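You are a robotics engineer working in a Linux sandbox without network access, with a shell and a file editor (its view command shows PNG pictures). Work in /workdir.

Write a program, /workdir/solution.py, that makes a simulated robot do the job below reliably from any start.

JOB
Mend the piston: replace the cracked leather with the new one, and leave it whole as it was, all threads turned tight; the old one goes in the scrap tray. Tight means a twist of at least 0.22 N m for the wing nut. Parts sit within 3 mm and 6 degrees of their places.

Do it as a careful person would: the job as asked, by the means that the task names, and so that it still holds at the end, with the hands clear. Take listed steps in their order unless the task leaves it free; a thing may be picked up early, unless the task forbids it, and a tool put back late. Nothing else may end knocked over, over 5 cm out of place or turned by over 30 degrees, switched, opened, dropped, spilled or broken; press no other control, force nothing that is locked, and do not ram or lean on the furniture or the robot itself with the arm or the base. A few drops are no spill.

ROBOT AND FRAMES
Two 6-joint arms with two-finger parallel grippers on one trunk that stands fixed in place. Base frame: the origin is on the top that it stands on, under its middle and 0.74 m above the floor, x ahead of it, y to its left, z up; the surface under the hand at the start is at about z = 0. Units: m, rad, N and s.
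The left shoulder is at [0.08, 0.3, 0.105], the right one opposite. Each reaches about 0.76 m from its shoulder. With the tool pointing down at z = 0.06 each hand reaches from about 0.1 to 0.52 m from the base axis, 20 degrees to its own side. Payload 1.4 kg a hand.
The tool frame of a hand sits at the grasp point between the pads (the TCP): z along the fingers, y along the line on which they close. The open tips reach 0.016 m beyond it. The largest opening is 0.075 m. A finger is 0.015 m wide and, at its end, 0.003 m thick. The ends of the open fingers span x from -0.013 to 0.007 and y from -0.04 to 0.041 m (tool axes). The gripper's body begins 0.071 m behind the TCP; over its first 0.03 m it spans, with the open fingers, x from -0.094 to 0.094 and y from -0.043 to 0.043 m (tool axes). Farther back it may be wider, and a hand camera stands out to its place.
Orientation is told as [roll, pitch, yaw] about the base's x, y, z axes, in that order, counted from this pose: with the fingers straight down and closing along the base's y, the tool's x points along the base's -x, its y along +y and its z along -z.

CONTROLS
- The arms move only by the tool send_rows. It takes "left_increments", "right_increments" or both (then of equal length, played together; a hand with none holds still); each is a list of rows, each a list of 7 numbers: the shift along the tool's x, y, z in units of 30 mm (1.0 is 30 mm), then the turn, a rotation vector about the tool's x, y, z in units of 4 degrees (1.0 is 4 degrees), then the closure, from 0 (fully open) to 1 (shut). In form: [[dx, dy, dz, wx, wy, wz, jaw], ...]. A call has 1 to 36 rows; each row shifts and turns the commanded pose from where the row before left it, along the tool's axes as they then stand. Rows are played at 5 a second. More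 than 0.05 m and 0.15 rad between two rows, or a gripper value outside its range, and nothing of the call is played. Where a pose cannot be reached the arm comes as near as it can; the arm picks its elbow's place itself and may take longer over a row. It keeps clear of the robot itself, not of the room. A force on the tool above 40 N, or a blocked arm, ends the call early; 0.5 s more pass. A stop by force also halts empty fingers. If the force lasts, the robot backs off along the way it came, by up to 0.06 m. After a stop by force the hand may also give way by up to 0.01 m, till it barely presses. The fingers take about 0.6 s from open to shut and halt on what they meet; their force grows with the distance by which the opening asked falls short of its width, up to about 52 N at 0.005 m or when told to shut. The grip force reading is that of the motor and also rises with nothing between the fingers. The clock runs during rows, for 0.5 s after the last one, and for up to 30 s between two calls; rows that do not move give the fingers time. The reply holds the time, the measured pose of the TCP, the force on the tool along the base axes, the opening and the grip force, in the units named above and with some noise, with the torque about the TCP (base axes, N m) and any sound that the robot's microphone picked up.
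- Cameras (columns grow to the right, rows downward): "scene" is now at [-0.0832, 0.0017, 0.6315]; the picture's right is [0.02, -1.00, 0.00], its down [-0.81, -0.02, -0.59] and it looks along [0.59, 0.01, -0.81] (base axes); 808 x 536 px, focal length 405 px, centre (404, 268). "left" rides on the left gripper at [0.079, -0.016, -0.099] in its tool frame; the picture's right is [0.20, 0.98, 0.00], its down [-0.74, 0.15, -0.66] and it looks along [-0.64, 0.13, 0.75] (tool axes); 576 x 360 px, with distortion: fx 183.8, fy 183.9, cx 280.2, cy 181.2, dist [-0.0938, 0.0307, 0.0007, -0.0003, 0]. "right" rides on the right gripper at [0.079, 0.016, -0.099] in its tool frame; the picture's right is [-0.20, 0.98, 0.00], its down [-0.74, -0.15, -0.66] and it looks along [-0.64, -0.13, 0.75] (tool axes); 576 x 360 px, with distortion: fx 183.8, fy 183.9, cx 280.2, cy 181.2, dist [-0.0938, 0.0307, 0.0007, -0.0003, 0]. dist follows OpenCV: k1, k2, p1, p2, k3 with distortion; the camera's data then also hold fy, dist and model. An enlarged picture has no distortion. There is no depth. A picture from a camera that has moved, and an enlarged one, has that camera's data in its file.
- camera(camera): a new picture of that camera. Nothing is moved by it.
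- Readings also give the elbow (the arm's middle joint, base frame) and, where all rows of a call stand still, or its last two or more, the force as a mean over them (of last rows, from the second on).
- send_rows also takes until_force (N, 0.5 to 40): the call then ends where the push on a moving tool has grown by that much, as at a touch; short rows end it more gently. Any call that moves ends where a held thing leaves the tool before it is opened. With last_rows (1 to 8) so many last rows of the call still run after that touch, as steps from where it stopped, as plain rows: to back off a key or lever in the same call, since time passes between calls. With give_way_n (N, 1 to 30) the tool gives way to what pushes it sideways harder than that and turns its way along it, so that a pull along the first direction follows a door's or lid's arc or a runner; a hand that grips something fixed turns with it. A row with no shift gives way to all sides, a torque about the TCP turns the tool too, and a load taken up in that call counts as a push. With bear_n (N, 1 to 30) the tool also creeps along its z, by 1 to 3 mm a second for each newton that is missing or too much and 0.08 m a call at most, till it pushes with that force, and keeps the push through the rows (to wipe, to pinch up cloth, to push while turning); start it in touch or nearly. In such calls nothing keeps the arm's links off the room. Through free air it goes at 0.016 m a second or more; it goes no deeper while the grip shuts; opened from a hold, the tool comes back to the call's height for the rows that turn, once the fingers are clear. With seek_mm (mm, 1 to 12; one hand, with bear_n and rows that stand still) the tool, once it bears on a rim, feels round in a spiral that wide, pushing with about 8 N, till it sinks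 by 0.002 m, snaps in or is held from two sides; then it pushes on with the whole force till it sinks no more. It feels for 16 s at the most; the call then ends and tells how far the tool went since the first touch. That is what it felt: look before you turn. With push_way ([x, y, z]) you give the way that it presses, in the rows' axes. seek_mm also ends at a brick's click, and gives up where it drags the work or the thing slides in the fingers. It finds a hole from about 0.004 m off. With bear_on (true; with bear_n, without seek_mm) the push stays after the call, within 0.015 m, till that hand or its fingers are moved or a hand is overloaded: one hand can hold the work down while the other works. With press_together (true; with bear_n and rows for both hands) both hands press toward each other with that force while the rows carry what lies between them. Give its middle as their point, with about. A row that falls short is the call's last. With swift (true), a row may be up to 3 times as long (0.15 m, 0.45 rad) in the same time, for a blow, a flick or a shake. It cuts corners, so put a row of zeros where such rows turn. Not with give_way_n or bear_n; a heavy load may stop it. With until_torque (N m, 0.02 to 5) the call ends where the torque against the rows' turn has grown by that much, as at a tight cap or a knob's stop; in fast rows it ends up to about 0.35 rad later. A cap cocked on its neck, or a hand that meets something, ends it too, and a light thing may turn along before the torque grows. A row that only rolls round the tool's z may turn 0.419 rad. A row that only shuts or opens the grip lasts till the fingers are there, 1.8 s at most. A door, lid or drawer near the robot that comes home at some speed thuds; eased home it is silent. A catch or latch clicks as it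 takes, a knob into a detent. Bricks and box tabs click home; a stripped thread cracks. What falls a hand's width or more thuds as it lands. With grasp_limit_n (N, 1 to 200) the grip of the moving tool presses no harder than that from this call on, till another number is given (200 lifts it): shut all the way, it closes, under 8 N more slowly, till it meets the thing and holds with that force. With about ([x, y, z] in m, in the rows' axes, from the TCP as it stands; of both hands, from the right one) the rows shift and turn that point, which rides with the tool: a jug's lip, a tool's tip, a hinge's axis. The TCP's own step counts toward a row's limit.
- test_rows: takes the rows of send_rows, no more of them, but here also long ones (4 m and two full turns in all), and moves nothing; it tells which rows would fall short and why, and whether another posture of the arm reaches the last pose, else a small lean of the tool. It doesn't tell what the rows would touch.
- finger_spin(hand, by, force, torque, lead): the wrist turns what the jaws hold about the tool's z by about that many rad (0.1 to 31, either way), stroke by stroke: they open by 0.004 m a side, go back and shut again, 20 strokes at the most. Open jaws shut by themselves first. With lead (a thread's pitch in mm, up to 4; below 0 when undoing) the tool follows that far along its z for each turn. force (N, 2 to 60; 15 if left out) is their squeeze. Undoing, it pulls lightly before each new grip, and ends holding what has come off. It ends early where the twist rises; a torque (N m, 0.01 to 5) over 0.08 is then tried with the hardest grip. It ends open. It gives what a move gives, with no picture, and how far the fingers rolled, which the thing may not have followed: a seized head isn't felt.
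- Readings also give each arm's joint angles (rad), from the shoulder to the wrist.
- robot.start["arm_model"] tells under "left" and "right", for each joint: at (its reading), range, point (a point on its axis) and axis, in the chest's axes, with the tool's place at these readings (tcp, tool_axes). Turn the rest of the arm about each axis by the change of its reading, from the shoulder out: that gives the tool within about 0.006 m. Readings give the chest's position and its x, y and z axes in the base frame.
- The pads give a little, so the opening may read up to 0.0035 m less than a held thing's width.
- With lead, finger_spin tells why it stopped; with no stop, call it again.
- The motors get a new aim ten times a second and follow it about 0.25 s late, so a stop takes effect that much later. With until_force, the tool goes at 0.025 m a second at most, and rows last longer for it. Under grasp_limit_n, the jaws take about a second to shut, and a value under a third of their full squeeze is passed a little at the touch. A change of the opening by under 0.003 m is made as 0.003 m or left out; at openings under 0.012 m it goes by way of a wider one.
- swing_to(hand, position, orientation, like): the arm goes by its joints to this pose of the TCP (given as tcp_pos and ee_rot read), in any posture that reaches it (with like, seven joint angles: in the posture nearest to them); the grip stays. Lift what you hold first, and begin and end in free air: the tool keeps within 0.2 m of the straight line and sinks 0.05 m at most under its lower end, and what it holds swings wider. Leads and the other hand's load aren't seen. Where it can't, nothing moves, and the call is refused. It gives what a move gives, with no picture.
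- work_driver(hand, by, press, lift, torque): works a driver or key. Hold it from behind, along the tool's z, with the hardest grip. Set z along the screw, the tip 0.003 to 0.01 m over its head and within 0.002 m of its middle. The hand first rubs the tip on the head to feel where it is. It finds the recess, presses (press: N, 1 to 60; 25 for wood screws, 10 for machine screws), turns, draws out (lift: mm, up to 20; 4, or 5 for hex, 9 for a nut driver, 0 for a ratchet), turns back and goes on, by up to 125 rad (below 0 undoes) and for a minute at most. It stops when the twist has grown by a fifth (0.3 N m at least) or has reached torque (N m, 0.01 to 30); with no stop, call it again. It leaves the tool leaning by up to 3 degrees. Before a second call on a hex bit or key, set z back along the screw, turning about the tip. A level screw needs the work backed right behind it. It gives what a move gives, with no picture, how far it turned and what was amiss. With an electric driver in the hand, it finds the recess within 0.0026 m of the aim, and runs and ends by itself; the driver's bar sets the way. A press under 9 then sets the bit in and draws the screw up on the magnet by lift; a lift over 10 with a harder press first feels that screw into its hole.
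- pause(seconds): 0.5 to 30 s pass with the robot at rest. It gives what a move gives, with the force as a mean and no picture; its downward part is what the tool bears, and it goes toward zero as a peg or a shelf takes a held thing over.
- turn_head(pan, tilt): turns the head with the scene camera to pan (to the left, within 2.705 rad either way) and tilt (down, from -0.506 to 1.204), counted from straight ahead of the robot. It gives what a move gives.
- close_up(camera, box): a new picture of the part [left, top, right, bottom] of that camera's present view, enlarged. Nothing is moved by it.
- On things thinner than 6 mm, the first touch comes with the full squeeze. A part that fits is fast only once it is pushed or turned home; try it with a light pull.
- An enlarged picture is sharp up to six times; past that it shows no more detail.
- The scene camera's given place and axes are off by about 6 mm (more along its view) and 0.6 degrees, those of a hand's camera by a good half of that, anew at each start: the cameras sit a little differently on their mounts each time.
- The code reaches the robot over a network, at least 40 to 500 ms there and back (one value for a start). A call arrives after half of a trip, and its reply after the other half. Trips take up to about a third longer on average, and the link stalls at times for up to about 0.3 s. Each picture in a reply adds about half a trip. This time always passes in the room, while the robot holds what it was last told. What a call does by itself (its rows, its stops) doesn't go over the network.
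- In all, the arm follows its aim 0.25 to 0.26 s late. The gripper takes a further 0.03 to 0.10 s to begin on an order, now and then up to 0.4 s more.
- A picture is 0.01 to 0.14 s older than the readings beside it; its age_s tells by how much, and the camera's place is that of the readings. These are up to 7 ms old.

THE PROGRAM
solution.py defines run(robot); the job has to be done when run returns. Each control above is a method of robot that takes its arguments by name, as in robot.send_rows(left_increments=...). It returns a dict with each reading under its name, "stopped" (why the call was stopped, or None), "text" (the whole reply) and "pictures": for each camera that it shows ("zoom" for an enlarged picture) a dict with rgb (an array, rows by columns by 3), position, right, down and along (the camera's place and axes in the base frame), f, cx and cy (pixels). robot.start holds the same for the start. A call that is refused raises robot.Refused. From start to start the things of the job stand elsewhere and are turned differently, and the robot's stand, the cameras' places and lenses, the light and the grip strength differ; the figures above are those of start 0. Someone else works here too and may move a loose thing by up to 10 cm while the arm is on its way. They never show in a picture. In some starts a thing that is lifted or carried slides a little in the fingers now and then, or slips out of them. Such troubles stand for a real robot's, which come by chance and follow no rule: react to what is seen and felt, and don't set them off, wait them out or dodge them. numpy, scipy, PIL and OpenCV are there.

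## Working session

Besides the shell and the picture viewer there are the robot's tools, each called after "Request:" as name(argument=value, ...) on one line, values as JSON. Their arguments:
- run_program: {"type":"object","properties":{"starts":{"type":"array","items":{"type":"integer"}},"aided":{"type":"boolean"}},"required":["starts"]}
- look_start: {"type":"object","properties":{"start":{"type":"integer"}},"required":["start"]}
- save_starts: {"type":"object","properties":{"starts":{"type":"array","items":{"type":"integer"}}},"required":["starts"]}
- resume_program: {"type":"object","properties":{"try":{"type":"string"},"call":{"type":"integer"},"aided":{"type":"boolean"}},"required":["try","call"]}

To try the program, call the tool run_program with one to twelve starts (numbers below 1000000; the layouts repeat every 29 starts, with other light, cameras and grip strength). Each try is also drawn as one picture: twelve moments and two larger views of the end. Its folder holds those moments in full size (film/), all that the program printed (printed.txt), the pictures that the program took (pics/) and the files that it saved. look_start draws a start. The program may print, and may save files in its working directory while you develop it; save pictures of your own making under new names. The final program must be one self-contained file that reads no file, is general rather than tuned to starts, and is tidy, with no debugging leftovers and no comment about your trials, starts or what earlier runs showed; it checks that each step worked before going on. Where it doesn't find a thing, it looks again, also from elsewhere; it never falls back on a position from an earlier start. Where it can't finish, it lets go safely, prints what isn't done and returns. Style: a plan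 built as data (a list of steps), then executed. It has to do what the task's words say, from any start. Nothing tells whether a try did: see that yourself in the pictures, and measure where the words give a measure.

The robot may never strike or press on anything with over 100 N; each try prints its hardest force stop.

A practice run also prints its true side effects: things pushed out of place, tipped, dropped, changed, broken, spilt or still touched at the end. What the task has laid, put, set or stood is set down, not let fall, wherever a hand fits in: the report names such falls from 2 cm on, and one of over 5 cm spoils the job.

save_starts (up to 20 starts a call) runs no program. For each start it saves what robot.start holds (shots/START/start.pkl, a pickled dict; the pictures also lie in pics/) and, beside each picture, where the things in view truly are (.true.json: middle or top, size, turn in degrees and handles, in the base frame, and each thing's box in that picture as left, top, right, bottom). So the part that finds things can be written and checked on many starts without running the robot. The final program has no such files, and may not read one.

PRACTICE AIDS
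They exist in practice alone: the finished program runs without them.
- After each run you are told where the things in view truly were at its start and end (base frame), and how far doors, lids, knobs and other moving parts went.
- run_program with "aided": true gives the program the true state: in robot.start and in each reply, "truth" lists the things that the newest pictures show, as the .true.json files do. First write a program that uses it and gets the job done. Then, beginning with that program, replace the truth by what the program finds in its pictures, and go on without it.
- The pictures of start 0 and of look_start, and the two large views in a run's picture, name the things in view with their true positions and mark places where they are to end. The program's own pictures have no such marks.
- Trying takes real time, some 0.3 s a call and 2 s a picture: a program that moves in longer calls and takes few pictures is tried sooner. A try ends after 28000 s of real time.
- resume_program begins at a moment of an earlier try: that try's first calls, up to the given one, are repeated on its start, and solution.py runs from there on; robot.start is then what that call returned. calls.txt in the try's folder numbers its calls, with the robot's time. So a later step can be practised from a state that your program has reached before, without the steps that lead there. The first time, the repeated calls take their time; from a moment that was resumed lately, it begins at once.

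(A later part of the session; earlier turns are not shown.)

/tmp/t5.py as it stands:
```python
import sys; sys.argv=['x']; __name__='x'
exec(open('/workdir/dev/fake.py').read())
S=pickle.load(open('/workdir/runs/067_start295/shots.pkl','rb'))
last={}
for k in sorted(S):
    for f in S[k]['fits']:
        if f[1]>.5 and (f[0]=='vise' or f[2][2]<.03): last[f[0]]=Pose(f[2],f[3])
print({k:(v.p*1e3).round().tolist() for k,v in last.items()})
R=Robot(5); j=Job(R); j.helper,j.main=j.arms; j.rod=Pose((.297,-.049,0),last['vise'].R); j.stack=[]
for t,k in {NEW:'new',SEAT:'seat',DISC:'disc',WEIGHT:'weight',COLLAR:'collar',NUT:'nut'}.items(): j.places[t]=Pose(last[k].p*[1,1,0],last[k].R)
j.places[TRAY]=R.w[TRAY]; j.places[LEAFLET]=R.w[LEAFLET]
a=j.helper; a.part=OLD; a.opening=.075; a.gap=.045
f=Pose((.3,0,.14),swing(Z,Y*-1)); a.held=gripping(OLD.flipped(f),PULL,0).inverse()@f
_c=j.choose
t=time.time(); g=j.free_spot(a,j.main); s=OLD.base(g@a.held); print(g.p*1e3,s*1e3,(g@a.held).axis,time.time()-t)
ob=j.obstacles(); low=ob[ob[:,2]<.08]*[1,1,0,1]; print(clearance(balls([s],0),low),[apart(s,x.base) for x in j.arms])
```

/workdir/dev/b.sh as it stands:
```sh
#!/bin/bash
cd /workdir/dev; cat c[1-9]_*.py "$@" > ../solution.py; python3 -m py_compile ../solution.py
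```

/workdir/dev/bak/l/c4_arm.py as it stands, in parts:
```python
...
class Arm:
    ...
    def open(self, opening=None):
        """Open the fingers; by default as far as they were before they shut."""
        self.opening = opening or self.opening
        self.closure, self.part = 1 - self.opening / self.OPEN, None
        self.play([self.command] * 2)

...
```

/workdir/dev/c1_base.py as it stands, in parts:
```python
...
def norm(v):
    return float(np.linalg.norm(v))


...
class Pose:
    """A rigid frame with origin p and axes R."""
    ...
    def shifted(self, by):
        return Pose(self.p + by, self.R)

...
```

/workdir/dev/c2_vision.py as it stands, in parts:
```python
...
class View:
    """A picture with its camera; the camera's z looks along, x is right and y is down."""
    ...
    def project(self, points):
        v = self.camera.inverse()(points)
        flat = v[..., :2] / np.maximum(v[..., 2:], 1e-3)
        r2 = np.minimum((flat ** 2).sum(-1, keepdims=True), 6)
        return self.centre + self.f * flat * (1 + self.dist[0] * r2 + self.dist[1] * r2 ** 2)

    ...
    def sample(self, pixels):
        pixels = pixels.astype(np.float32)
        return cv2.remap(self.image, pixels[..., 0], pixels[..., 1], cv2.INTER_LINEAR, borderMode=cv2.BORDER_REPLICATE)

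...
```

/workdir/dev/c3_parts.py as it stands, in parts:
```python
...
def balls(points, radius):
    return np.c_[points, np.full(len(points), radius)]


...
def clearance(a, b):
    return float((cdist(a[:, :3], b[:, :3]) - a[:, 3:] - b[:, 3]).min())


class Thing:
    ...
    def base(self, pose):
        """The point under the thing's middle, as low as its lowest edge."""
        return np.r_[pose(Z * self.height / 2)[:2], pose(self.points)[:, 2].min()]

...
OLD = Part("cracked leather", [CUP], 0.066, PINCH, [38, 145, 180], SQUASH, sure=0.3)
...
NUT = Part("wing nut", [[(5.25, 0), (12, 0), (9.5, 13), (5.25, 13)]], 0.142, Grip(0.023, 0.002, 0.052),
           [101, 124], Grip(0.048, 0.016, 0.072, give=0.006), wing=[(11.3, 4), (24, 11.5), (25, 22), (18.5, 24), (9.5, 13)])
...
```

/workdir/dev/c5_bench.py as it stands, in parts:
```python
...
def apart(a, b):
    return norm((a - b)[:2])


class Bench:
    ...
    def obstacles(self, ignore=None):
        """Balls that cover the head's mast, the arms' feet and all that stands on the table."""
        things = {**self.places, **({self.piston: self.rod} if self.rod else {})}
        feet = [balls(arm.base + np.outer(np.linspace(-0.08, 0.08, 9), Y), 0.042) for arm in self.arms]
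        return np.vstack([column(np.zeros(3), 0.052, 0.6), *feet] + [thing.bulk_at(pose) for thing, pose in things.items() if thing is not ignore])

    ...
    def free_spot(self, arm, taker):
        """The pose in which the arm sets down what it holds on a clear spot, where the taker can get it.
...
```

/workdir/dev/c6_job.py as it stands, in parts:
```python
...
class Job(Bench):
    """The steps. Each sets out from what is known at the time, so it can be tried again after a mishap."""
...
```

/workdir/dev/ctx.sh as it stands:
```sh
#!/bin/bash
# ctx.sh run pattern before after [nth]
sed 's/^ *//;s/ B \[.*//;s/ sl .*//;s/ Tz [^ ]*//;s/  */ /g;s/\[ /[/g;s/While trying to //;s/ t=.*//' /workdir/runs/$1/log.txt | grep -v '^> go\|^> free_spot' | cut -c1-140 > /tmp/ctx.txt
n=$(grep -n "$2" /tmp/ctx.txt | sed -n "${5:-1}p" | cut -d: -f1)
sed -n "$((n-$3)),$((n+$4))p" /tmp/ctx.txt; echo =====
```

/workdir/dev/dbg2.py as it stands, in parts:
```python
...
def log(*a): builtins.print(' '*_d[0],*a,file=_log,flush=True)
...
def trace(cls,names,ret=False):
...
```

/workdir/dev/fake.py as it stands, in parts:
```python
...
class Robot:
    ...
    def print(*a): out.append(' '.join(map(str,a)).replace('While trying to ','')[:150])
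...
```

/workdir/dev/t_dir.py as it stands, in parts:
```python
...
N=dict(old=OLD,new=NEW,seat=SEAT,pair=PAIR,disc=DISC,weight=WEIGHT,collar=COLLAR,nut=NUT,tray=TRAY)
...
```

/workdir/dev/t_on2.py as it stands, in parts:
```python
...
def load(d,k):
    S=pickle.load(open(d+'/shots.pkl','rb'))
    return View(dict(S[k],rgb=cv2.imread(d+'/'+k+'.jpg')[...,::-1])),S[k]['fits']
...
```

```bash
cd /workdir/dev; cat >> /tmp/t5.py <<'EOF'
j.places[NUT]=j.places[NUT].shifted(X*.004)
g=j.free_spot(a,j.main); s=OLD.base(g@a.held); ob=j.obstacles(); low=ob[ob[:,2]<.08]*[1,1,0,1]; print(s*1e3,clearance(balls([s],0),low),[apart(s,x.base) for x in j.arms])
EOF
python3 /tmp/t5.py | tail -1
grep -n "Camera.zoom=zoom" fake.py; (OMP_NUM_THREADS=1 timeout 550 python3 fake.py "range(0,29,2)" sm > /tmp/a.txt 2>&1 &) ; OMP_NUM_THREADS=1 timeout 550 python3 fake.py "range(1,29,2)" sm | cut -c1-250; sleep 15; cut -c1-250 /tmp/a.txt
```

```text
[ 220. -120.    0.] 0.04500676265561393 [0.4492928332390803, 0.24104781683309226]
109:Camera.zoom=zoom
1 FAIL t 2254 calls 639 pics 618 cpu 45 (0.023, 'piston') 0 ['slip valve disc'] ['set the valve disc aside: the valve disc is nowhere to be seen.']
3 OK t 2452 calls 851 pics 677 cpu 46 (0.015, 'piston') ([280, -40, 180], 0, 0) 12 12
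5 FAIL t 1898 calls 487 pics 544 cpu 43 (0.026, 'piston') 0 ['fall wing nut 35', 'slip wing nut', 'moved wing nut'] ['unscrew the wing nut and set it aside: the wing nut is nowhere to be seen.']
7 OK t 1041 calls 510 pics 161 cpu 14 (0.024, 'piston') ([280, -40, 180], 0, 0) 1 2
9 FAIL t 2691 calls 718 pics 630 cpu 58 (0.024, 'piston') 0 ['fall valve seat 157', 'slip valve seat', 'moved valve seat'] ['set the valve seat aside: the valve seat is nowhere to be seen.']
11 FAIL t 2124 calls 626 pics 658 cpu 43 (0.024, 'piston') ([280, -40, 180], 0, 0) ['moved collar', 'moved collar', 'moved collar'] ['fit the collar: the collar is nowhere to be seen.']
13 FAIL t 1388 calls 365 pics 390 cpu 26 (0.022, 'piston') 0 ['fall wing nut 10', 'slip wing nut', 'slip wing nut'] ['unscrew the wing nut and set it aside: the wing nut is not seen on the rod.', 'unscrew the wing nut and set it aside: the wing nut s
15 FAIL t 2453 calls 669 pics 561 cpu 52 (0.009, 'leaflet') ([280, -40, 180], 0, 0) ['moved valve weight', 'moved collar', 'moved collar', 'moved collar'] ['put the cracked leather in the scrap tray: the cracked leather is nowhere to be seen.']
17 FAIL t 2067 calls 598 pics 612 cpu 52 (0.011, 'piston') ([280, 0, 220], 0, 0) ['moved new leather', 'fall valve seat 154', 'slip valve seat', 'moved new leather'] ['fit the new leather: the new leather is not where it was expected.', 'fit the new 
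19 FAIL t 1965 calls 474 pics 563 cpu 49 (0.015, 'piston') 0 [] ['find the things: the scrap tray is nowhere to be seen.', 'find the things: the piston is nowhere to be seen.']
21 OK t 1169 calls 576 pics 213 cpu 17 (0.014, 'piston') ([280, -40, 180], 0, 0) 10 6
23 FAIL t 2183 calls 618 pics 478 cpu 53 (0.023, 'piston') ([280, -40, 180], 0, 0) ['moved valve weight', 'fall new leather 173', 'slip new leather', 'moved collar'] ['fit the new leather: the new leather is nowhere to be seen.']
25 FAIL t 2122 calls 654 pics 620 cpu 48 (0.023, 'piston') ([280, -40, 180], 0, 0) ['moved collar', 'fall valve disc 164', 'slip valve disc', 'moved valve disc'] ['fit the valve disc: the valve disc is nowhere to be seen.']
0 FAIL t 2335 calls 660 pics 630 cpu 49 (0.023, 'piston') 0 ['moved collar', 'fall valve disc 16', 'slip valve disc', 'moved collar'] ['set the valve disc aside: the valve disc is nowhere to be seen.']
2 FAIL t 2059 calls 610 pics 635 cpu 59 (0.023, 'piston') ([280, -40, 180], 0, 0) ['moved valve disc', 'moved wing nut', 'moved wing nut', 'moved wing nut'] ['fit the valve disc: the valve disc is nowhere to be seen.']
4 FAIL t 2142 calls 576 pics 566 cpu 48 (0.023, 'piston') 0 ['slip valve disc', 'moved valve weight', 'moved valve weight', 'moved valve disc'] ['set the valve disc aside: the valve disc is nowhere to be seen.']
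6 FAIL t 2426 calls 682 pics 576 cpu 47 (0.023, 'piston') ([280, -40, 180], 0, 0) ['fall cracked leather 22', 'slip cracked leather', 'moved wing nut', 'moved wing nut'] ['put the cracked leather in the scrap tray: the cracked leather is nowhere to b
8 FAIL t 2110 calls 641 pics 646 cpu 49 (0.022, 'piston') ([280, -40, 180], 0, 0) ['moved wing nut', 'moved wing nut'] ['start the wing nut on its thread: the wing nut is nowhere to be seen.']
10 FAIL t 2937 calls 778 pics 647 cpu 55 (0.023, 'piston') ([280, -40, 180], 0, 0) ['fall cracked leather 152', 'slip cracked leather', 'moved valve weight', 'moved collar'] ['put the cracked leather in the scrap tray: the cracked leather is nowhere 
12 FAIL t 2477 calls 694 pics 565 cpu 62 (0.023, 'piston') ([280, -40, 180], 0, 0) ['moved valve weight', 'moved valve weight', 'moved wing nut', 'moved new leather'] ['fit the new leather: the new leather is nowhere to be seen.']
14 FAIL t 1701 calls 472 pics 527 cpu 40 (0.023, 'piston') 0 ['moved collar', 'fall valve weight 145', 'slip valve weight', 'moved wing nut'] ['set the valve weight aside: the valve weight is nowhere to be seen.']
16 FAIL t 2146 calls 583 pics 715 cpu 53 (0.022, 'piston') ([280, -40, 180], 0, 0) ['lies 180', 'fall cracked leather 117', 'slip cracked leather', 'moved new leather'] ['put the cracked leather in the scrap tray: the cracked leather is nowhere to be
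18 FAIL t 2717 calls 711 pics 629 cpu 53 (0.015, 'leaflet') ([280, -40, 180], 0, 0) ['lies 180', 'fall cracked leather 152', 'slip cracked leather', 'moved wing nut'] ['put the cracked leather in the scrap tray: the cracked leather is nowhere to be s
```

```bash
cd /workdir/dev; sed -i 's/^Camera.zoom=zoom/Camera.zoom=zoom; View.all_round=lambda *a: True/' fake.py; (OMP_NUM_THREADS=1 timeout 550 python3 fake.py "range(0,29,2)" sm > /tmp/a.txt 2>&1 &) ; OMP_NUM_THREADS=1 timeout 550 python3 fake.py "range(1,29,2)" sm > /tmp/b.txt 2>&1; sleep 25; cat /tmp/a.txt /tmp/b.txt | grep -c " OK "; cat /tmp/a.txt /tmp/b.txt | grep -v " OK " | cut -c1-420
```

```text
28
23 FAIL t 2183 calls 618 pics 478 cpu 43 (0.023, 'piston') ([280, -40, 180], 0, 0) ['moved valve weight', 'fall new leather 173', 'slip new leather', 'moved collar'] ['fit the new leather: the new leather is nowhere to be seen.']
```

```bash
cd /workdir/dev; DBG=1 OMP_NUM_THREADS=1 python3 fake.py "[23]" sm | tail -3 | cut -c1-250; sed -i 's/^j.places\[NUT\]=j.places\[NUT\].shifted(X\*.004)/j.rod=j.rod.shifted(-X*.003)/' /tmp/t5.py; python3 /tmp/t5.py | tail -1; python3 - <<'EOF'
import json
for t in json.load(open('/workdir/shots/23/pics/000_scene.true.json'))['things']:
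    if 'leaflet' in t['name']: print(t['centre'],t['yaw'])
EOF
```

```text
  REC fit the new leather: the new leather is nowhere to be seen. {'new leath': ([391, 175, 0], np.float64(1.0))}
  REC fit the new leather: the new leather is nowhere to be seen. {'new leath': ([391, 175, 0], np.float64(1.0))}
23 FAIL t 2183 calls 618 pics 478 cpu 55 (0.023, 'piston') ([280, -40, 180], 0, 0) ['moved valve weight', 'fall new leather 173', 'slip new leather', 'moved collar'] ['fit the new leather: the new leather is nowhere to be seen.']
[200. -40.   0.] 0.0471120079061558 [0.3675487042556401, 0.29551996548456755]
[0.475, 0.319, 0.133] -100.0
```

```bash
cd /workdir/dev; cat > cap.py <<'EOF'


# ======== development only: give up after two fruitless searches
class Enough(Exception): pass
_miss=[0]; _find9=Job.find
def find9(self,thing):
    try: return _find9(self,thing)
    except Missing:
        _miss[0]+=1
        if _miss[0]>=2: raise Enough(thing.name)
        raise
Job.find=find9
trace(Job,'sits',True)
EOF
./b.sh dbg2.py inj3.py cap.py
```

```text
(no output)
```

Request:
run_program(starts=[270,272,275,278,284,295])

```text
start 270: the program crashed; ended at 1979 s after 695 calls; force stops 0; side effects: none; picture: runs/068_start270/film.png
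truly, at the start (base frame, m): new leather middle [0.353, 0.078, 0.008], turned 41.0 degrees; brass valve seat middle [0.29, 0.15, 0.084], turned -90.0 degrees; red valve disc middle [0.29, 0.15, 0.104], turned -90.0 degrees; iron valve weight middle [0.29, 0.15, 0.119], turned -90.0 degrees; steel collar middle [0.29, 0.15, 0.136], turned -90.0 degrees; wing nut middle [0.29, 0.15, 0.154], turned -90.0 degrees; cracked leather middle [0.29, 0.15, 0.073], turned -90.0 degrees; scrap top [0.37, -0.1, 0.004], turned -90.0 degrees; piston leaflet middle [0.57, 0.152, 0.133], turned -91.0 degrees; scrap tray middle [0.37, -0.1, 0.012], turned -90.0 degrees; seedling pot middle [0.65, -0.44, 0.043], turned 0.0 degrees
truly, at the end (base frame, m): new leather middle [0.353, 0.078, 0.008], turned 41.0 degrees; brass valve seat middle [0.241, 0.4, 0.015], turned 38.0 degrees; red valve disc middle [0.379, 0.261, 0.005], turned -63.0 degrees; iron valve weight middle [0.203, 0.027, 0.011], turned -119.0 degrees; steel collar middle [0.281, 0.302, 0.006], turned -41.0 degrees; wing nut middle [0.163, 0.128, 0.012], turned 72.0 degrees; cracked leather middle [0.286, 0.153, 0.153], turned -80.0 degrees; scrap top [0.37, -0.1, 0.004], turned -90.0 degrees; scrap tray middle [0.37, -0.1, 0.012], turned -90.0 degrees; piston leaflet middle [0.57, 0.152, 0.133], turned -91.0 degrees
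While trying to set the valve weight aside: the valve weight slipped from the fingers.
While trying to pull the cracked leather off the valve seat: the valve seat in the cracked leather slipped from the fingers.
While trying to put the cracked leather in the scrap tray: the cracked leather slipped from the fingers.
While trying to put the cracked leather in the scrap tray: the cracked leather is nowhere to be seen.
Traceback (most recent call last):
  File "solution.py", line 1794, in find9
    try: return _find9(self,thing)
                ~~~~~~^^^^^^^^^^^^
  File "solution.py", line 1710, in g
    try: r=f(self,*a,**k)
           ~^^^^^^^^^^^^^
  File "solution.py", line 943, in find
    raise Missing(f"the {thing.name} is nowhere to be seen")
<run_path>.Missing: the cracked leather is nowhere to be seen

During handling of the above exception, another exception occurred:

Traceback (most recent call last):
  File "solution.py", line 1758, in run
    try: _run(robot)
         ~~~~^^^^^^^
  File "solution.py", line 1675, in run
    action(job, *arguments)
    ~~~~~~^^^^^^^^^^^^^^^^^
  File "solution.py", line 1710, in g
    try: r=f(self,*a,**k)
           ~^^^^^^^^^^^^^
  File "solution.py", line 1581, in scrap
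    self.fetch(arm, OLD)
    ~~~~~~~~~~^^^^^^^^^^
  File "solution.py", line 1770, in g
    try: return f(self,*a,**k)
                ~^^^^^^^^^^^^^
  File "solution.py", line 1196, in fetch
    stands = upright(self.place_of(part))
                     ~~~~~~~~~~~~~^^^^^^
  File "solution.py", line 947, in place_of
    self.places[thing] = self.find(thing)
                         ~~~~~~~~~^^^^^^^
  File "solution.py", line 1797, in find9
    if _miss[0]>=2: raise Enough(thing.name)
                    ^^^^^^^^^^^^^^^^^^^^^^^^
<run_path>.Enough: cracked leather

start 272: the program ran to its end; ended at 1401 s after 765 calls; force stops 0; side effects: wj valve disc on the floor; picture: runs/068_start272/film.png
truly, at the start (base frame, m): new leather middle [0.318, 0.02, 0.008], turned 89.0 degrees; brass valve seat middle [0.29, 0.15, 0.084], turned -90.0 degrees; red valve disc middle [0.29, 0.15, 0.104], turned -90.0 degrees; iron valve weight middle [0.29, 0.15, 0.119], turned -90.0 degrees; steel collar middle [0.29, 0.15, 0.136], turned -90.0 degrees; wing nut middle [0.29, 0.15, 0.154], turned -90.0 degrees; cracked leather middle [0.29, 0.15, 0.073], turned -90.0 degrees; scrap top [0.37, -0.1, 0.004], turned -90.0 degrees; piston leaflet middle [0.593, 0.223, 0.133], turned -85.0 degrees; scrap tray middle [0.37, -0.1, 0.012], turned -90.0 degrees; seedling pot middle [0.65, -0.44, 0.043], turned 0.0 degrees
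truly, at the end (base frame, m): new leather middle [0.29, 0.149, 0.074], turned 106.0 degrees; brass valve seat middle [0.29, 0.149, 0.085], turned -95.0 degrees; red valve disc middle [-0.505, 0.205, -0.718], turned 174.0 degrees; iron valve weight middle [0.407, 0.181, 0.011], turned 176.0 degrees; steel collar middle [0.28, 0.304, 0.006], turned -43.0 degrees; wing nut middle [0.166, 0.116, 0.012], turned 78.0 degrees; cracked leather middle [0.372, -0.099, 0.012], turned -129.0 degrees; scrap top [0.371, -0.099, 0.004], turned -90.0 degrees; scrap tray middle [0.371, -0.099, 0.012], turned -90.0 degrees; piston leaflet middle [0.593, 0.223, 0.133], turned -85.0 degrees; seedling pot middle [0.65, -0.44, 0.043], turned 0.0 degrees
While trying to set the valve disc aside: the valve disc slipped from the fingers.
While trying to pull the cracked leather off the valve seat: the valve seat in the cracked leather slipped from the fingers.
While trying to put the cracked leather in the scrap tray: the cracked leather slipped from the fingers.
While trying to fit the valve disc: the valve disc is stuck on the rod.
While trying to fit the valve disc: the valve disc is stuck on the rod.
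While trying to fit the valve disc: the valve disc slipped from the fingers.
While trying to fit the valve disc: the hand met something.
While trying to fit the valve disc: the hand met something.
While trying to fit the valve disc: the hand met something.
While trying to fit the valve disc: the hand met something.
While trying to fit the valve disc: the fingers did not close on the part.
Not done: fit the valve disc; fit the valve weight; fit the collar; start the wing nut on its thread; turn the wing nut tight; take the hands clear.

start 275: the program ran to its end; ended at 1690 s after 809 calls; force stops 0; side effects: none; picture: runs/068_start275/film.png
truly, at the start (base frame, m): new leather middle [0.132, 0.185, 0.008], turned 47.0 degrees; brass valve seat middle [0.29, 0.15, 0.084], turned -90.0 degrees; red valve disc middle [0.29, 0.15, 0.104], turned -90.0 degrees; iron valve weight middle [0.29, 0.15, 0.119], turned -90.0 degrees; steel collar middle [0.29, 0.15, 0.136], turned -90.0 degrees; wing nut middle [0.29, 0.15, 0.154], turned -90.0 degrees; cracked leather middle [0.29, 0.15, 0.073], turned -90.0 degrees; scrap top [0.228, -0.113, 0.004], turned 69.0 degrees; piston leaflet middle [0.586, 0.305, 0.133], turned -100.0 degrees; scrap tray middle [0.228, -0.113, 0.012], turned 69.0 degrees; seedling pot middle [0.65, -0.44, 0.043], turned 0.0 degrees
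truly, at the end (base frame, m): new leather middle [0.29, 0.151, 0.074], turned 129.0 degrees; brass valve seat middle [0.289, 0.15, 0.085], turned -25.0 degrees; red valve disc middle [0.224, -0.03, 0.021], turned 154.0 degrees; iron valve weight middle [0.264, 0.365, 0.011], turned -20.0 degrees; steel collar middle [0.189, 0.097, 0.006], turned -103.0 degrees; wing nut middle [0.299, 0.279, 0.012], turned -138.0 degrees; cracked leather middle [0.235, -0.127, 0.012], turned 106.0 degrees; scrap top [0.228, -0.113, 0.004], turned 69.0 degrees; scrap tray middle [0.228, -0.113, 0.012], turned 69.0 degrees; piston leaflet middle [0.586, 0.305, 0.133], turned -100.0 degrees; seedling pot middle [0.65, -0.44, 0.043], turned 0.0 degrees
While trying to set the valve weight aside: the valve weight slipped from the fingers.
While trying to set the valve disc aside: the valve disc slipped from the fingers.
While trying to pull the cracked leather off the valve seat: the valve seat in the cracked leather is not seen in the hand.
While trying to put the cracked leather in the scrap tray: the cracked leather is not where it was expected.
While trying to fit the valve seat: the valve seat slipped from the fingers.
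While trying to fit the valve disc: the valve disc is not where it was expected.
While trying to fit the valve disc: the valve disc is not where it was expected.
While trying to fit the valve disc: the valve disc is nowhere to be seen.
While trying to fit the valve disc: the fingers did not close on the part.
While trying to fit the valve disc: the fingers did not close on the part.
While trying to fit the valve disc: the fingers did not close on the part.
While trying to fit the valve disc: the fingers did not close on the part.
While trying to fit the valve disc: the fingers did not close on the part.
Not done: fit the valve disc; fit the valve weight; fit the collar; start the wing nut on its thread; turn the wing nut tight; take the hands clear.

start 278: the program ran to its end; ended at 1379 s after 780 calls; force stops 0; side effects: none; picture: runs/068_start278/film.png
truly, at the start (base frame, m): new leather middle [0.309, 0.077, 0.008], turned 80.0 degrees; brass valve seat middle [0.19, 0.15, 0.084], turned -90.0 degrees; red valve disc middle [0.19, 0.15, 0.104], turned -90.0 degrees; iron valve weight middle [0.19, 0.15, 0.119], turned -90.0 degrees; steel collar middle [0.19, 0.15, 0.136], turned -90.0 degrees; wing nut middle [0.19, 0.15, 0.154], turned -90.0 degrees; cracked leather middle [0.19, 0.15, 0.073], turned -90.0 degrees; scrap top [0.27, -0.1, 0.004], turned -90.0 degrees; piston leaflet middle [0.509, 0.223, 0.133], turned -87.0 degrees; seedling pot middle [0.55, -0.44, 0.043], turned 0.0 degrees; scrap tray middle [0.27, -0.1, 0.012], turned -90.0 degrees
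truly, at the end (base frame, m): new leather middle [0.19, 0.149, 0.074], turned 76.0 degrees; brass valve seat middle [0.19, 0.15, 0.085], turned -151.0 degrees; red valve disc middle [0.19, 0.15, 0.104], turned -124.0 degrees; iron valve weight middle [0.19, 0.149, 0.119], turned -99.0 degrees; steel collar middle [0.19, 0.149, 0.136], turned 1.0 degrees; wing nut middle [0.19, 0.15, 0.154], turned -111.0 degrees; cracked leather middle [0.27, -0.102, 0.012], turned 123.0 degrees; scrap top [0.271, -0.099, 0.004], turned -90.0 degrees; piston leaflet middle [0.509, 0.223, 0.133], turned -87.0 degrees; seedling pot middle [0.55, -0.44, 0.043], turned 0.0 degrees; scrap tray middle [0.271, -0.099, 0.012], turned -90.0 degrees
While trying to pull the cracked leather off the valve seat: the valve seat in the cracked leather slipped from the fingers.
While trying to put the cracked leather in the scrap tray: the cracked leather slipped from the fingers.
While trying to fit the new leather: the new leather is not seen in the hand.
While trying to fit the valve weight: the valve weight slipped from the fingers.
The piston is mended.

start 284: the program ran to its end; ended at 1257 s after 720 calls; force stops 0; side effects: none; picture: runs/068_start284/film.png
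truly, at the start (base frame, m): new leather middle [0.145, -0.003, 0.008], turned 90.0 degrees; brass valve seat middle [0.29, 0.15, 0.084], turned -90.0 degrees; red valve disc middle [0.29, 0.15, 0.104], turned -90.0 degrees; iron valve weight middle [0.29, 0.15, 0.119], turned -90.0 degrees; steel collar middle [0.29, 0.15, 0.136], turned -90.0 degrees; wing nut middle [0.29, 0.15, 0.154], turned -90.0 degrees; cracked leather middle [0.29, 0.15, 0.073], turned -90.0 degrees; scrap top [0.37, -0.1, 0.004], turned -90.0 degrees; piston leaflet middle [0.475, 0.319, 0.133], turned -100.0 degrees; scrap tray middle [0.37, -0.1, 0.012], turned -90.0 degrees; seedling pot middle [0.65, -0.44, 0.043], turned 0.0 degrees
truly, at the end (base frame, m): new leather middle [0.29, 0.15, 0.074], turned 180.0 degrees; brass valve seat middle [0.291, 0.15, 0.085], turned -92.0 degrees; red valve disc middle [0.29, 0.149, 0.104], turned -89.0 degrees; iron valve weight middle [0.291, 0.15, 0.119], turned 0.0 degrees; steel collar middle [0.29, 0.149, 0.136], turned 1.0 degrees; wing nut middle [0.29, 0.15, 0.154], turned -93.0 degrees; cracked leather middle [0.37, -0.104, 0.012], turned 151.0 degrees; scrap top [0.371, -0.1, 0.004], turned -90.0 degrees; piston leaflet middle [0.475, 0.319, 0.133], turned -100.0 degrees; scrap tray middle [0.371, -0.1, 0.012], turned -90.0 degrees; seedling pot middle [0.65, -0.44, 0.043], turned 0.0 degrees
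While trying to pull the cracked leather off the valve seat: the valve seat in the cracked leather is not seen in the hand.
While trying to put the cracked leather in the scrap tray: the cracked leather slipped from the fingers.
While trying to fit the new leather: the new leather slipped from the fingers.
The piston is mended.

start 295: the program ran to its end; ended at 1011 s after 595 calls; force stops 0; side effects: none; picture: runs/068_start295/film.png
truly, at the start (base frame, m): new leather middle [0.255, 0.073, 0.008], turned 143.0 degrees; brass valve seat middle [0.29, -0.05, 0.084], turned -90.0 degrees; red valve disc middle [0.29, -0.05, 0.104], turned -90.0 degrees; iron valve weight middle [0.29, -0.05, 0.119], turned -90.0 degrees; steel collar middle [0.29, -0.05, 0.136], turned -90.0 degrees; wing nut middle [0.29, -0.05, 0.154], turned -90.0 degrees; cracked leather middle [0.29, -0.05, 0.073], turned -90.0 degrees; scrap top [0.25, -0.314, 0.004], turned -135.0 degrees; scrap tray middle [0.25, -0.314, 0.012], turned -135.0 degrees; piston leaflet middle [0.559, -0.028, 0.133], turned -84.0 degrees; seedling pot middle [0.65, -0.64, 0.043], turned 0.0 degrees
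truly, at the end (base frame, m): new leather middle [0.291, -0.05, 0.074], turned 142.0 degrees; brass valve seat middle [0.29, -0.051, 0.085], turned -98.0 degrees; red valve disc middle [0.424, 0.093, 0.005], turned -149.0 degrees; iron valve weight middle [0.255, 0.096, 0.011], turned -40.0 degrees; steel collar middle [0.36, -0.199, 0.006], turned -163.0 degrees; wing nut middle [0.157, -0.077, 0.012], turned -101.0 degrees; cracked leather middle [0.249, -0.314, 0.012], turned 135.0 degrees; scrap top [0.251, -0.314, 0.004], turned -135.0 degrees; scrap tray middle [0.251, -0.314, 0.012], turned -135.0 degrees
While trying to set the valve disc aside: the fingers did not close on the part.
While trying to pull the cracked leather off the valve seat: the valve seat in the cracked leather is not seen in the hand.
While trying to put the cracked leather in the scrap tray: the cracked leather slipped from the fingers.
While trying to fit the new leather: the new leather is stuck on the rod.
While trying to fit the new leather: the new leather slipped from the fingers.
While trying to fit the valve disc: the valve disc is not seen in the hand.
While trying to fit the valve disc: the valve disc is not seen in the hand.
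While trying to fit the valve disc: the valve disc is not seen in the hand.
While trying to fit the valve disc: the fingers did not close on the part.
While trying to fit the valve disc: the valve disc is not seen in the hand.
While trying to fit the valve disc: the fingers did not close on the part.
While trying to fit the valve disc: the valve disc is not seen in the hand.
While trying to fit the valve disc: the valve disc is not seen in the hand.
Not done: fit the valve disc; fit the valve weight; fit the collar; start the wing nut on its thread; turn the wing nut tight; take the hands clear.
```

```bash
cd /workdir/dev; grep DROP /workdir/runs/068_start295/log.txt; ./ctx.sh 068_start295 "disc is not seen in the hand" 32 28 | cut -c1-120
```

```text
      DROP lift_off valve seat in the cracked leather P[291 -53 123]
      DROP lift_off cracked leather P[289 -51 145]
       DROP touch_down new leather P[291 -54 147]
       DROP touch_down valve disc P[294 -51 153]
see 118 rod3 0.75 at [291.8 -52.6 152.3] d [0.5 1.9 -1.7] ax [1.1 0.9]
FOOT [-1.9 -1.2 183.7]
> enter 0.8215
> touch_down 0.8215 0 0.007 0.002
mv r 10 P[289 -55 171] err [-0.2 0.2 -0.9] 0.3 F [1.3 2. 0.6] gap 42.1
see 119 disc 0.90 at [293.3 -50.7 153.4] d [2.3 -0.1 -2. ] ax [0.1 0.1]
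see 119 rod3 0.66 at [292.5 -53.5 152.9] d [0.7 -0.9 0.7] ax [-0. -0.]
FOOT [-1.3 1.1 154.4]
mv r 6 P[290 -56 172] err [0.6 0.1 1.4] 0.1 F [1. 1.9 1.3] gap 42.1
see 120 disc 0.91 at [295.5 -51.8 156.2] d [2.8 -0.6 -2. ] ax [-0.1 -0.4]
see 120 rod3 0.69 at [292.5 -53.4 153. ] d [-0. 0.2 0.1] ax [-0. 0.]
FOOT [0.8 -0.1 157.2]
mv r 7 P[289 -56 161] err [1.3 0.6 7.2] 1.5 F [0.3 0.6 4.3] gap 42.1
mv r 22 P[289 -56 161] err [1.3 0.4 7.2] 1.4 F [2.7 1.8 5.4] gap 42.1
mv r 2 P[290 -55 178] err [0.3 -0.1 -0.2] 0.4 F [-0.4 -0.7 0.8] gap 42.1
> touch_down 0.8215 0.0015 0.007 0.002
mv r 4 P[290 -55 172] err [-0.2 0.4 -0. ] 0.2 F [0.5 1.5 1.1] gap 42.1
see 121 disc 0.88 at [295.6 -50. 155.2] d [2.8 -0.4 -1.8] ax [0.5 0.1]
see 121 rod3 0.67 at [291.2 -52. 153. ] d [-1.3 1.3 -0. ] ax [0. 0.]
FOOT [2.2 0.3 156.1]
mv r 6 P[289 -53 172] err [0.6 0.3 -1. ] 0.3 F [1.5 0.7 1. ] gap 42.1
see 122 disc 0.92 at [295.1 -49.1 154.3] d [2.7 -0.5 -1.7] ax [-0. 0.1]
see 122 rod3 0.69 at [291.7 -52.6 153.1] d [0.5 -0.5 0.1] ax [-0. 0.]
FOOT [1.2 1.8 155.2]
mv r 6 P[289 -54 161] err [0.9 -0.1 7.4] 1.2 F [0. 0.4 4.4] gap 42.1
mv r 20 P[291 -55 161] err [-0.3 1.2 7.4] 0.9 F [-3. -0.6 -1.4] gap 42.1
DROP touch_down valve disc P[294 -51 153]
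TEXT heard: thud
mv r 1 P[291 -54 161] err [0.6 -0.1 -1.6] 0.2 F [-0.9 0.7 0.1] gap 58.0
mv r 2 P[289 -54 161] err [1. 1.3 -2.1] 0.3 F [2.4 0.6 -0.9] gap 9.5
see 123 disc 0.35 at [301.2 -46.8 142.2] d [7.7 -3.3 -1.5] ax [-1.4 1.9]
see 123 disc 0.42 at [305.7 -41.3 147.1] d [6.6 -2.7 -11.7] ax [-2.8 2.1]
!!! fit the valve disc: the valve disc is not seen in the hand.
> recover
mv r 5 P[289 -55 193] err [-2.5 -4.1 3.3] 0.4 F [-1.2 -1.5 -0.8] gap 67.9
> fit valve disc
mv r 8 P[293 -55 214] err [-1.4 -0.9 1.1] 0.3 F [-1.9 -2.8 -1.3] gap 67.9
> sits valve disc .
see 124 rod3 0.69 at [289.4 -57.3 152. ] d [-2.3 -4.7 -1.2] ax [-1. -2.2]
see 124 rod4 0.57 at [289.3 -57.6 152.4] d [-2.5 -5. -0.8] ax [-1.2 -2.4]
see 124 disc 0.70 at [285.6 -64. 105.7] d [-3.3 -8.1 6.6] ax [0.4 1.3]
< sits False
mv r 13 P[291 -53 214] err [2.9 2.7 1.1] 0.8 F [-0.4 -1.2 -0.5] gap 67.9
> sits valve disc .
see 125 rod3 0.66 at [289.7 -53.1 151.9] d [-1.9 -0.5 -1.2] ax [-3.3 -1. ]
see 125 rod4 0.49 at [291.2 -52.8 153.3] d [-0.6 -0.2 0.2] ax [-1.2 -0.6]
see 125 disc 0.74 at [282.1 -54.3 106.5] d [-8.7 -1.8 6.1] ax [-0.6 0.2]
< sits False
> find valve disc
mv r 9 P[226 -119 140] err [-0.1 -1.3 0.1] 0.4 F [0.9 2.7 0.8] gap 67.9
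see 127 disc 0.74 at [445.7 69.7 -1.4] d [-0.9 -9.3 0.6] ax [0. 1.6]
see 128 disc 0.41 at [169.7 148.5 -12.4] d [0. 2.5 -3.1] ax [1.8 -2.7]
see 129 disc 0.64 at [169.8 145.3 -15.2] d [-0.2 -6.2 4.7] ax [0.2 0. ]
see 130 disc 0.40 at [169.6 144.8 -9.8] d [-1.2 -1.9 5.3] ax [-2.9 -0.5]
< find P[170 145 -15]
> pick_up right valve disc .
mv r 25 P[169 143 47] err [-0.5 -0.3 1.4] 0.4 F [0. -0.4 0.7] gap 67.9
see 131 disc 0.62 at [161.3 126.1 -3.8] d [-8.7 -19.2 11.2] ax [-0.5 -1.2]
mv r 5 P[161 123 26] err [-0.1 -0.6 -1.1] 0.3 F [0.7 1.8 0.3] gap 67.9
see 132 disc 0.49 at [162.3 127.5 -1.8] d [1. 1.5 2. ] ax [0.8 0.7]
mv r 3 P[162 124 15] err [-1.2 0.3 4.1] 0.4 F [-2.2 -3.6 1.1] gap 67.9
=====
```

```bash
cd /workdir/dev; cat ov.py; python3 ov.py 068_start295 3 420 126 127 129 131 132 133; ./ctx.sh 068_start295 "see 132" 0 50 | grep -v "^mv" | cut -c1-100
```

```text
import sys,glob,pickle,cv2,numpy as np
# ov.py run cols width ids...
r=sys.argv[1]; d=sorted(glob.glob('/workdir/runs/*'+r if '_' in r else '/workdir/runs/%03d_*'%int(r)))[-1]; cols=int(sys.argv[2]); w=int(sys.argv[3]); S=pickle.load(open(d+'/shots.pkl','rb')); ims=[]
ids=[]
for a in sys.argv[4:]: ids+=list(range(int(a.split('-')[0]),int(a.split('-')[-1])+1))
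for i in ids:
    n='%03d'%i; im=(255*(cv2.imread(d+'/'+n+'.jpg')/255.)**.7).astype(np.uint8); k=w/im.shape[1]; im=cv2.resize(im,None,fx=k,fy=k,interpolation=cv2.INTER_AREA)[:int(w*.667)]
    for j,(name,q,p,R,px) in enumerate(S[n]['fits']):
        for u in px[::2].astype(float):
            x,y=int((u[0]+.5)*k),int((u[1]+.5)*k)
            if y<im.shape[0] and x<im.shape[1]: im[y,x]=[(0,255,0),(255,255,0),(255,0,255)][j%3]
    cv2.putText(im,n+' '+' '.join('%s %.2f'%f[:2] for f in S[n]['fits']),(2,12),0,.4,(0,255,255),1); ims.append(im)
h=max(i.shape[0] for i in ims); W=np.zeros((h*((len(ims)+cols-1)//cols),w*cols,3),np.uint8)
for k,i in enumerate(ims): W[k//cols*h:k//cols*h+i.shape[0],k%cols*w:k%cols*w+i.shape[1]]=i[:,:w]
cv2.imwrite('/tmp/m.png',W)
see 132 disc 0.49 at [162.3 127.5 -1.8] d [1. 1.5 2. ] ax [0.8 0.7]
see 133 disc 0.47 at [162.5 127.2 -2.1] d [0.2 -0.3 -0.3] ax [0.1 0.4]
see 134 disc 0.47 at [162.8 126.9 -2.1] d [0.3 -0.3 0. ] ax [-0.1 0. ]
see 135 disc 0.46 at [163. 126.7 -2.4] d [0.2 -0.2 -0.3] ax [-0.1 0.1]
shut gap 39.6 6.7
see 136 disc 0.44 at [165.3 122.2 21.1] d [-0.1 -1.1 0.1] ax [-0.4 0.1]
see 136 disc 0.35 at [165.2 122.2 28.3] d [0.1 -0.8 10.1] ax [44.4 2.1]
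!!! fit the valve disc: the valve disc is not seen in the hand.
> recover
> fit valve disc
> park right right
< free_spot P[258 100 21]
see 137 disc 0.45 at [261.3 97.5 21.4] d [0. -0.6 -0.2] ax [-0.5 -0. ]
see 137 disc 0.36 at [272.3 108.9 19.5] d [-1.4 -1.3 -8.4] ax [2.6 4.4]
> set_down right P[260 102 19]
see 138 disc 0.53 at [259.4 102.4 -5. ] d [1.8 1.3 -13.2] ax [0.1 -0.9]
> pick_up right valve disc .
see 139 disc 0.64 at [259.8 101.8 -5.9] d [-0.2 -0.7 -0.9] ax [-0.6 0.5]
see 140 disc 0.52 at [259.8 102. -2.8] d [0.1 0.2 3.1] ax [0.5 -0.2]
see 141 disc 0.48 at [260.9 101.3 -3. ] d [0.2 -1.3 -0.2] ax [0.2 -0.1]
see 142 disc 0.48 at [261. 101.1 -3. ] d [-0. -0.2 -0. ] ax [-0.1 0. ]
see 143 disc 0.49 at [260.9 100.7 -3.3] d [-0.4 -0.2 -0.3] ax [0.1 0. ]
shut gap 39.8 11.2
see 144 disc 0.43 at [258.8 95.5 21.1] d [-0.3 -0.9 0.1] ax [0.2 -0. ]
see 144 disc 0.34 at [259.8 95.8 25.9] d [-1.4 -1.3 9. ] ax [35.9 2.1]
!!! fit the valve disc: the valve disc is not seen in the hand.
> recover
> fit valve disc
> park right right
< free_spot P[259 100 21]
see 145 disc 0.45 at [258.6 96.4 25.3] d [-0.3 -1.1 -0. ] ax [-0. 0.]
=====
```

View /tmp/m.png

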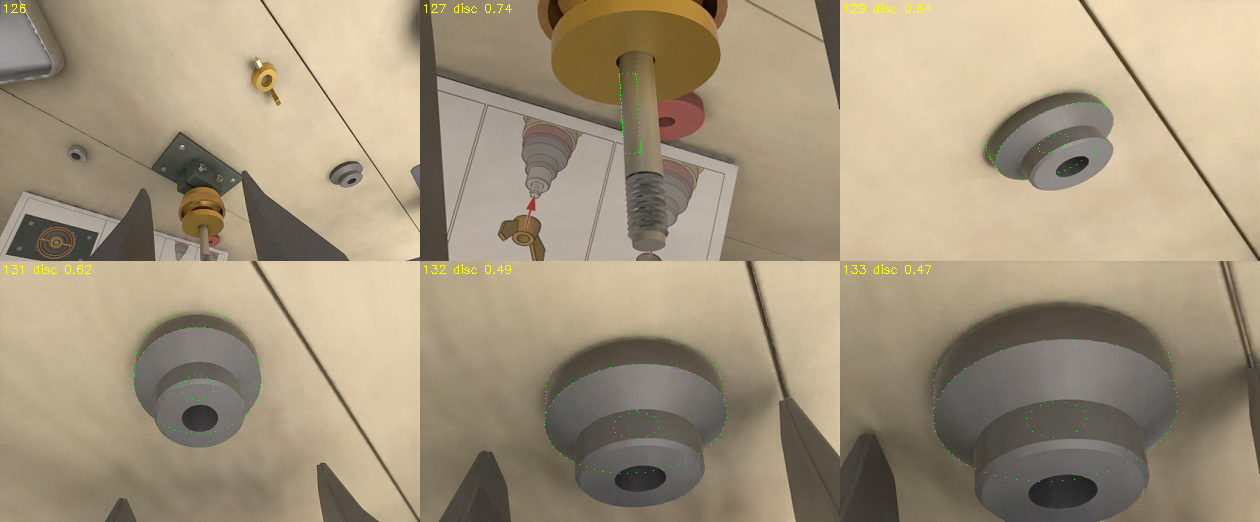

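```bash
cd /workdir/dev; cat > t_col.py <<'EOF'
from t_dir import *
import collections,t_dir
res=collections.defaultdict(list)
for f in sorted(glob.glob('/workdir/runs/0[456][5-8]*/shots.pkl')):
    d=f[:-10]; S=pickle.load(open(f,'rb')); seen=collections.Counter()
    for k in sorted(S):
        for name,q,p,R,px in S[k]['fits'][:1]:
            if name in N and name!='tray' and q>(.55 if name=='old' else .72) and p[2]<.025 and seen[name]<3 and norm(p-S[k]['position'])>.11:
                seen[name]+=1; v=View(dict(S[k],rgb=cv2.imread(d+'/'+k+'.jpg')[...,::-1]))
                here=np.median(v.sample(v.project(Pose(p,R)(N[name].points*[.8,.8,1]))[None]).reshape(-1,3),0)+4
                whole=np.median(v.image[::8,::8].reshape(-1,3),0)+4; l=np.log(here/whole); a=np.log(here)
                res[name].append((l[0]-l[2],l[0]-l[1],a[0]-a[2],a[0]-a[1]))
for k,r in res.items(): print('%-7s'%k,len(r),*[n+str(np.percentile(c,[0,2,50,98,100])) for n,c in zip(('RB','RG','aRB','aRG'),np.array(r).T)])
EOF
python3 t_col.py
```

```text
new     135 RB[0.39 0.5  0.61 0.84 0.93] RG[0.06 0.22 0.29 0.33 0.34] aRB[0.77 0.79 1.04 1.28 1.5 ] aRG[0.18 0.29 0.41 0.5  0.53]
nut     149 RB[0.59 0.67 0.92 1.19 1.2 ] RG[0.12 0.14 0.19 0.24 0.25] aRB[0.91 0.99 1.3  1.69 1.86] aRG[0.16 0.2  0.3  0.41 0.49]
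collar  151 RB[-0.39 -0.36 -0.22 -0.08 -0.06] RG[-0.13 -0.11 -0.07 -0.03  0.01] aRB[-0.14 -0.07  0.17  0.38  0.54] aRG[-0.12 -0.06  0.03  0.12  0.2 ]
weight  146 RB[-0.36 -0.34 -0.31 -0.27 -0.25] RG[-0.12 -0.11 -0.09 -0.07 -0.05] aRB[-0.15 -0.07  0.08  0.28  0.39] aRG[-0.13 -0.05  0.01  0.12  0.16]
disc    94 RB[-0.29 -0.2   0.51  0.59  0.61] RG[-0.11 -0.07  0.63  0.67  0.68] aRB[0.18 0.31 0.9  1.13 1.17] aRG[0.02 0.07 0.73 0.85 0.88]
seat    152 RB[0.32 0.55 0.95 1.08 1.09] RG[0.05 0.1  0.19 0.22 0.22] aRB[0.78 0.93 1.33 1.68 1.75] aRG[0.09 0.19 0.29 0.39 0.44]
old     55 RB[-0.3  -0.28 -0.16  0.02  0.05] RG[-0.11 -0.08 -0.04  0.04  0.05] aRB[-0.04 -0.02  0.19  0.46  0.47] aRG[-0.02 -0.02  0.07  0.14  0.14]
```

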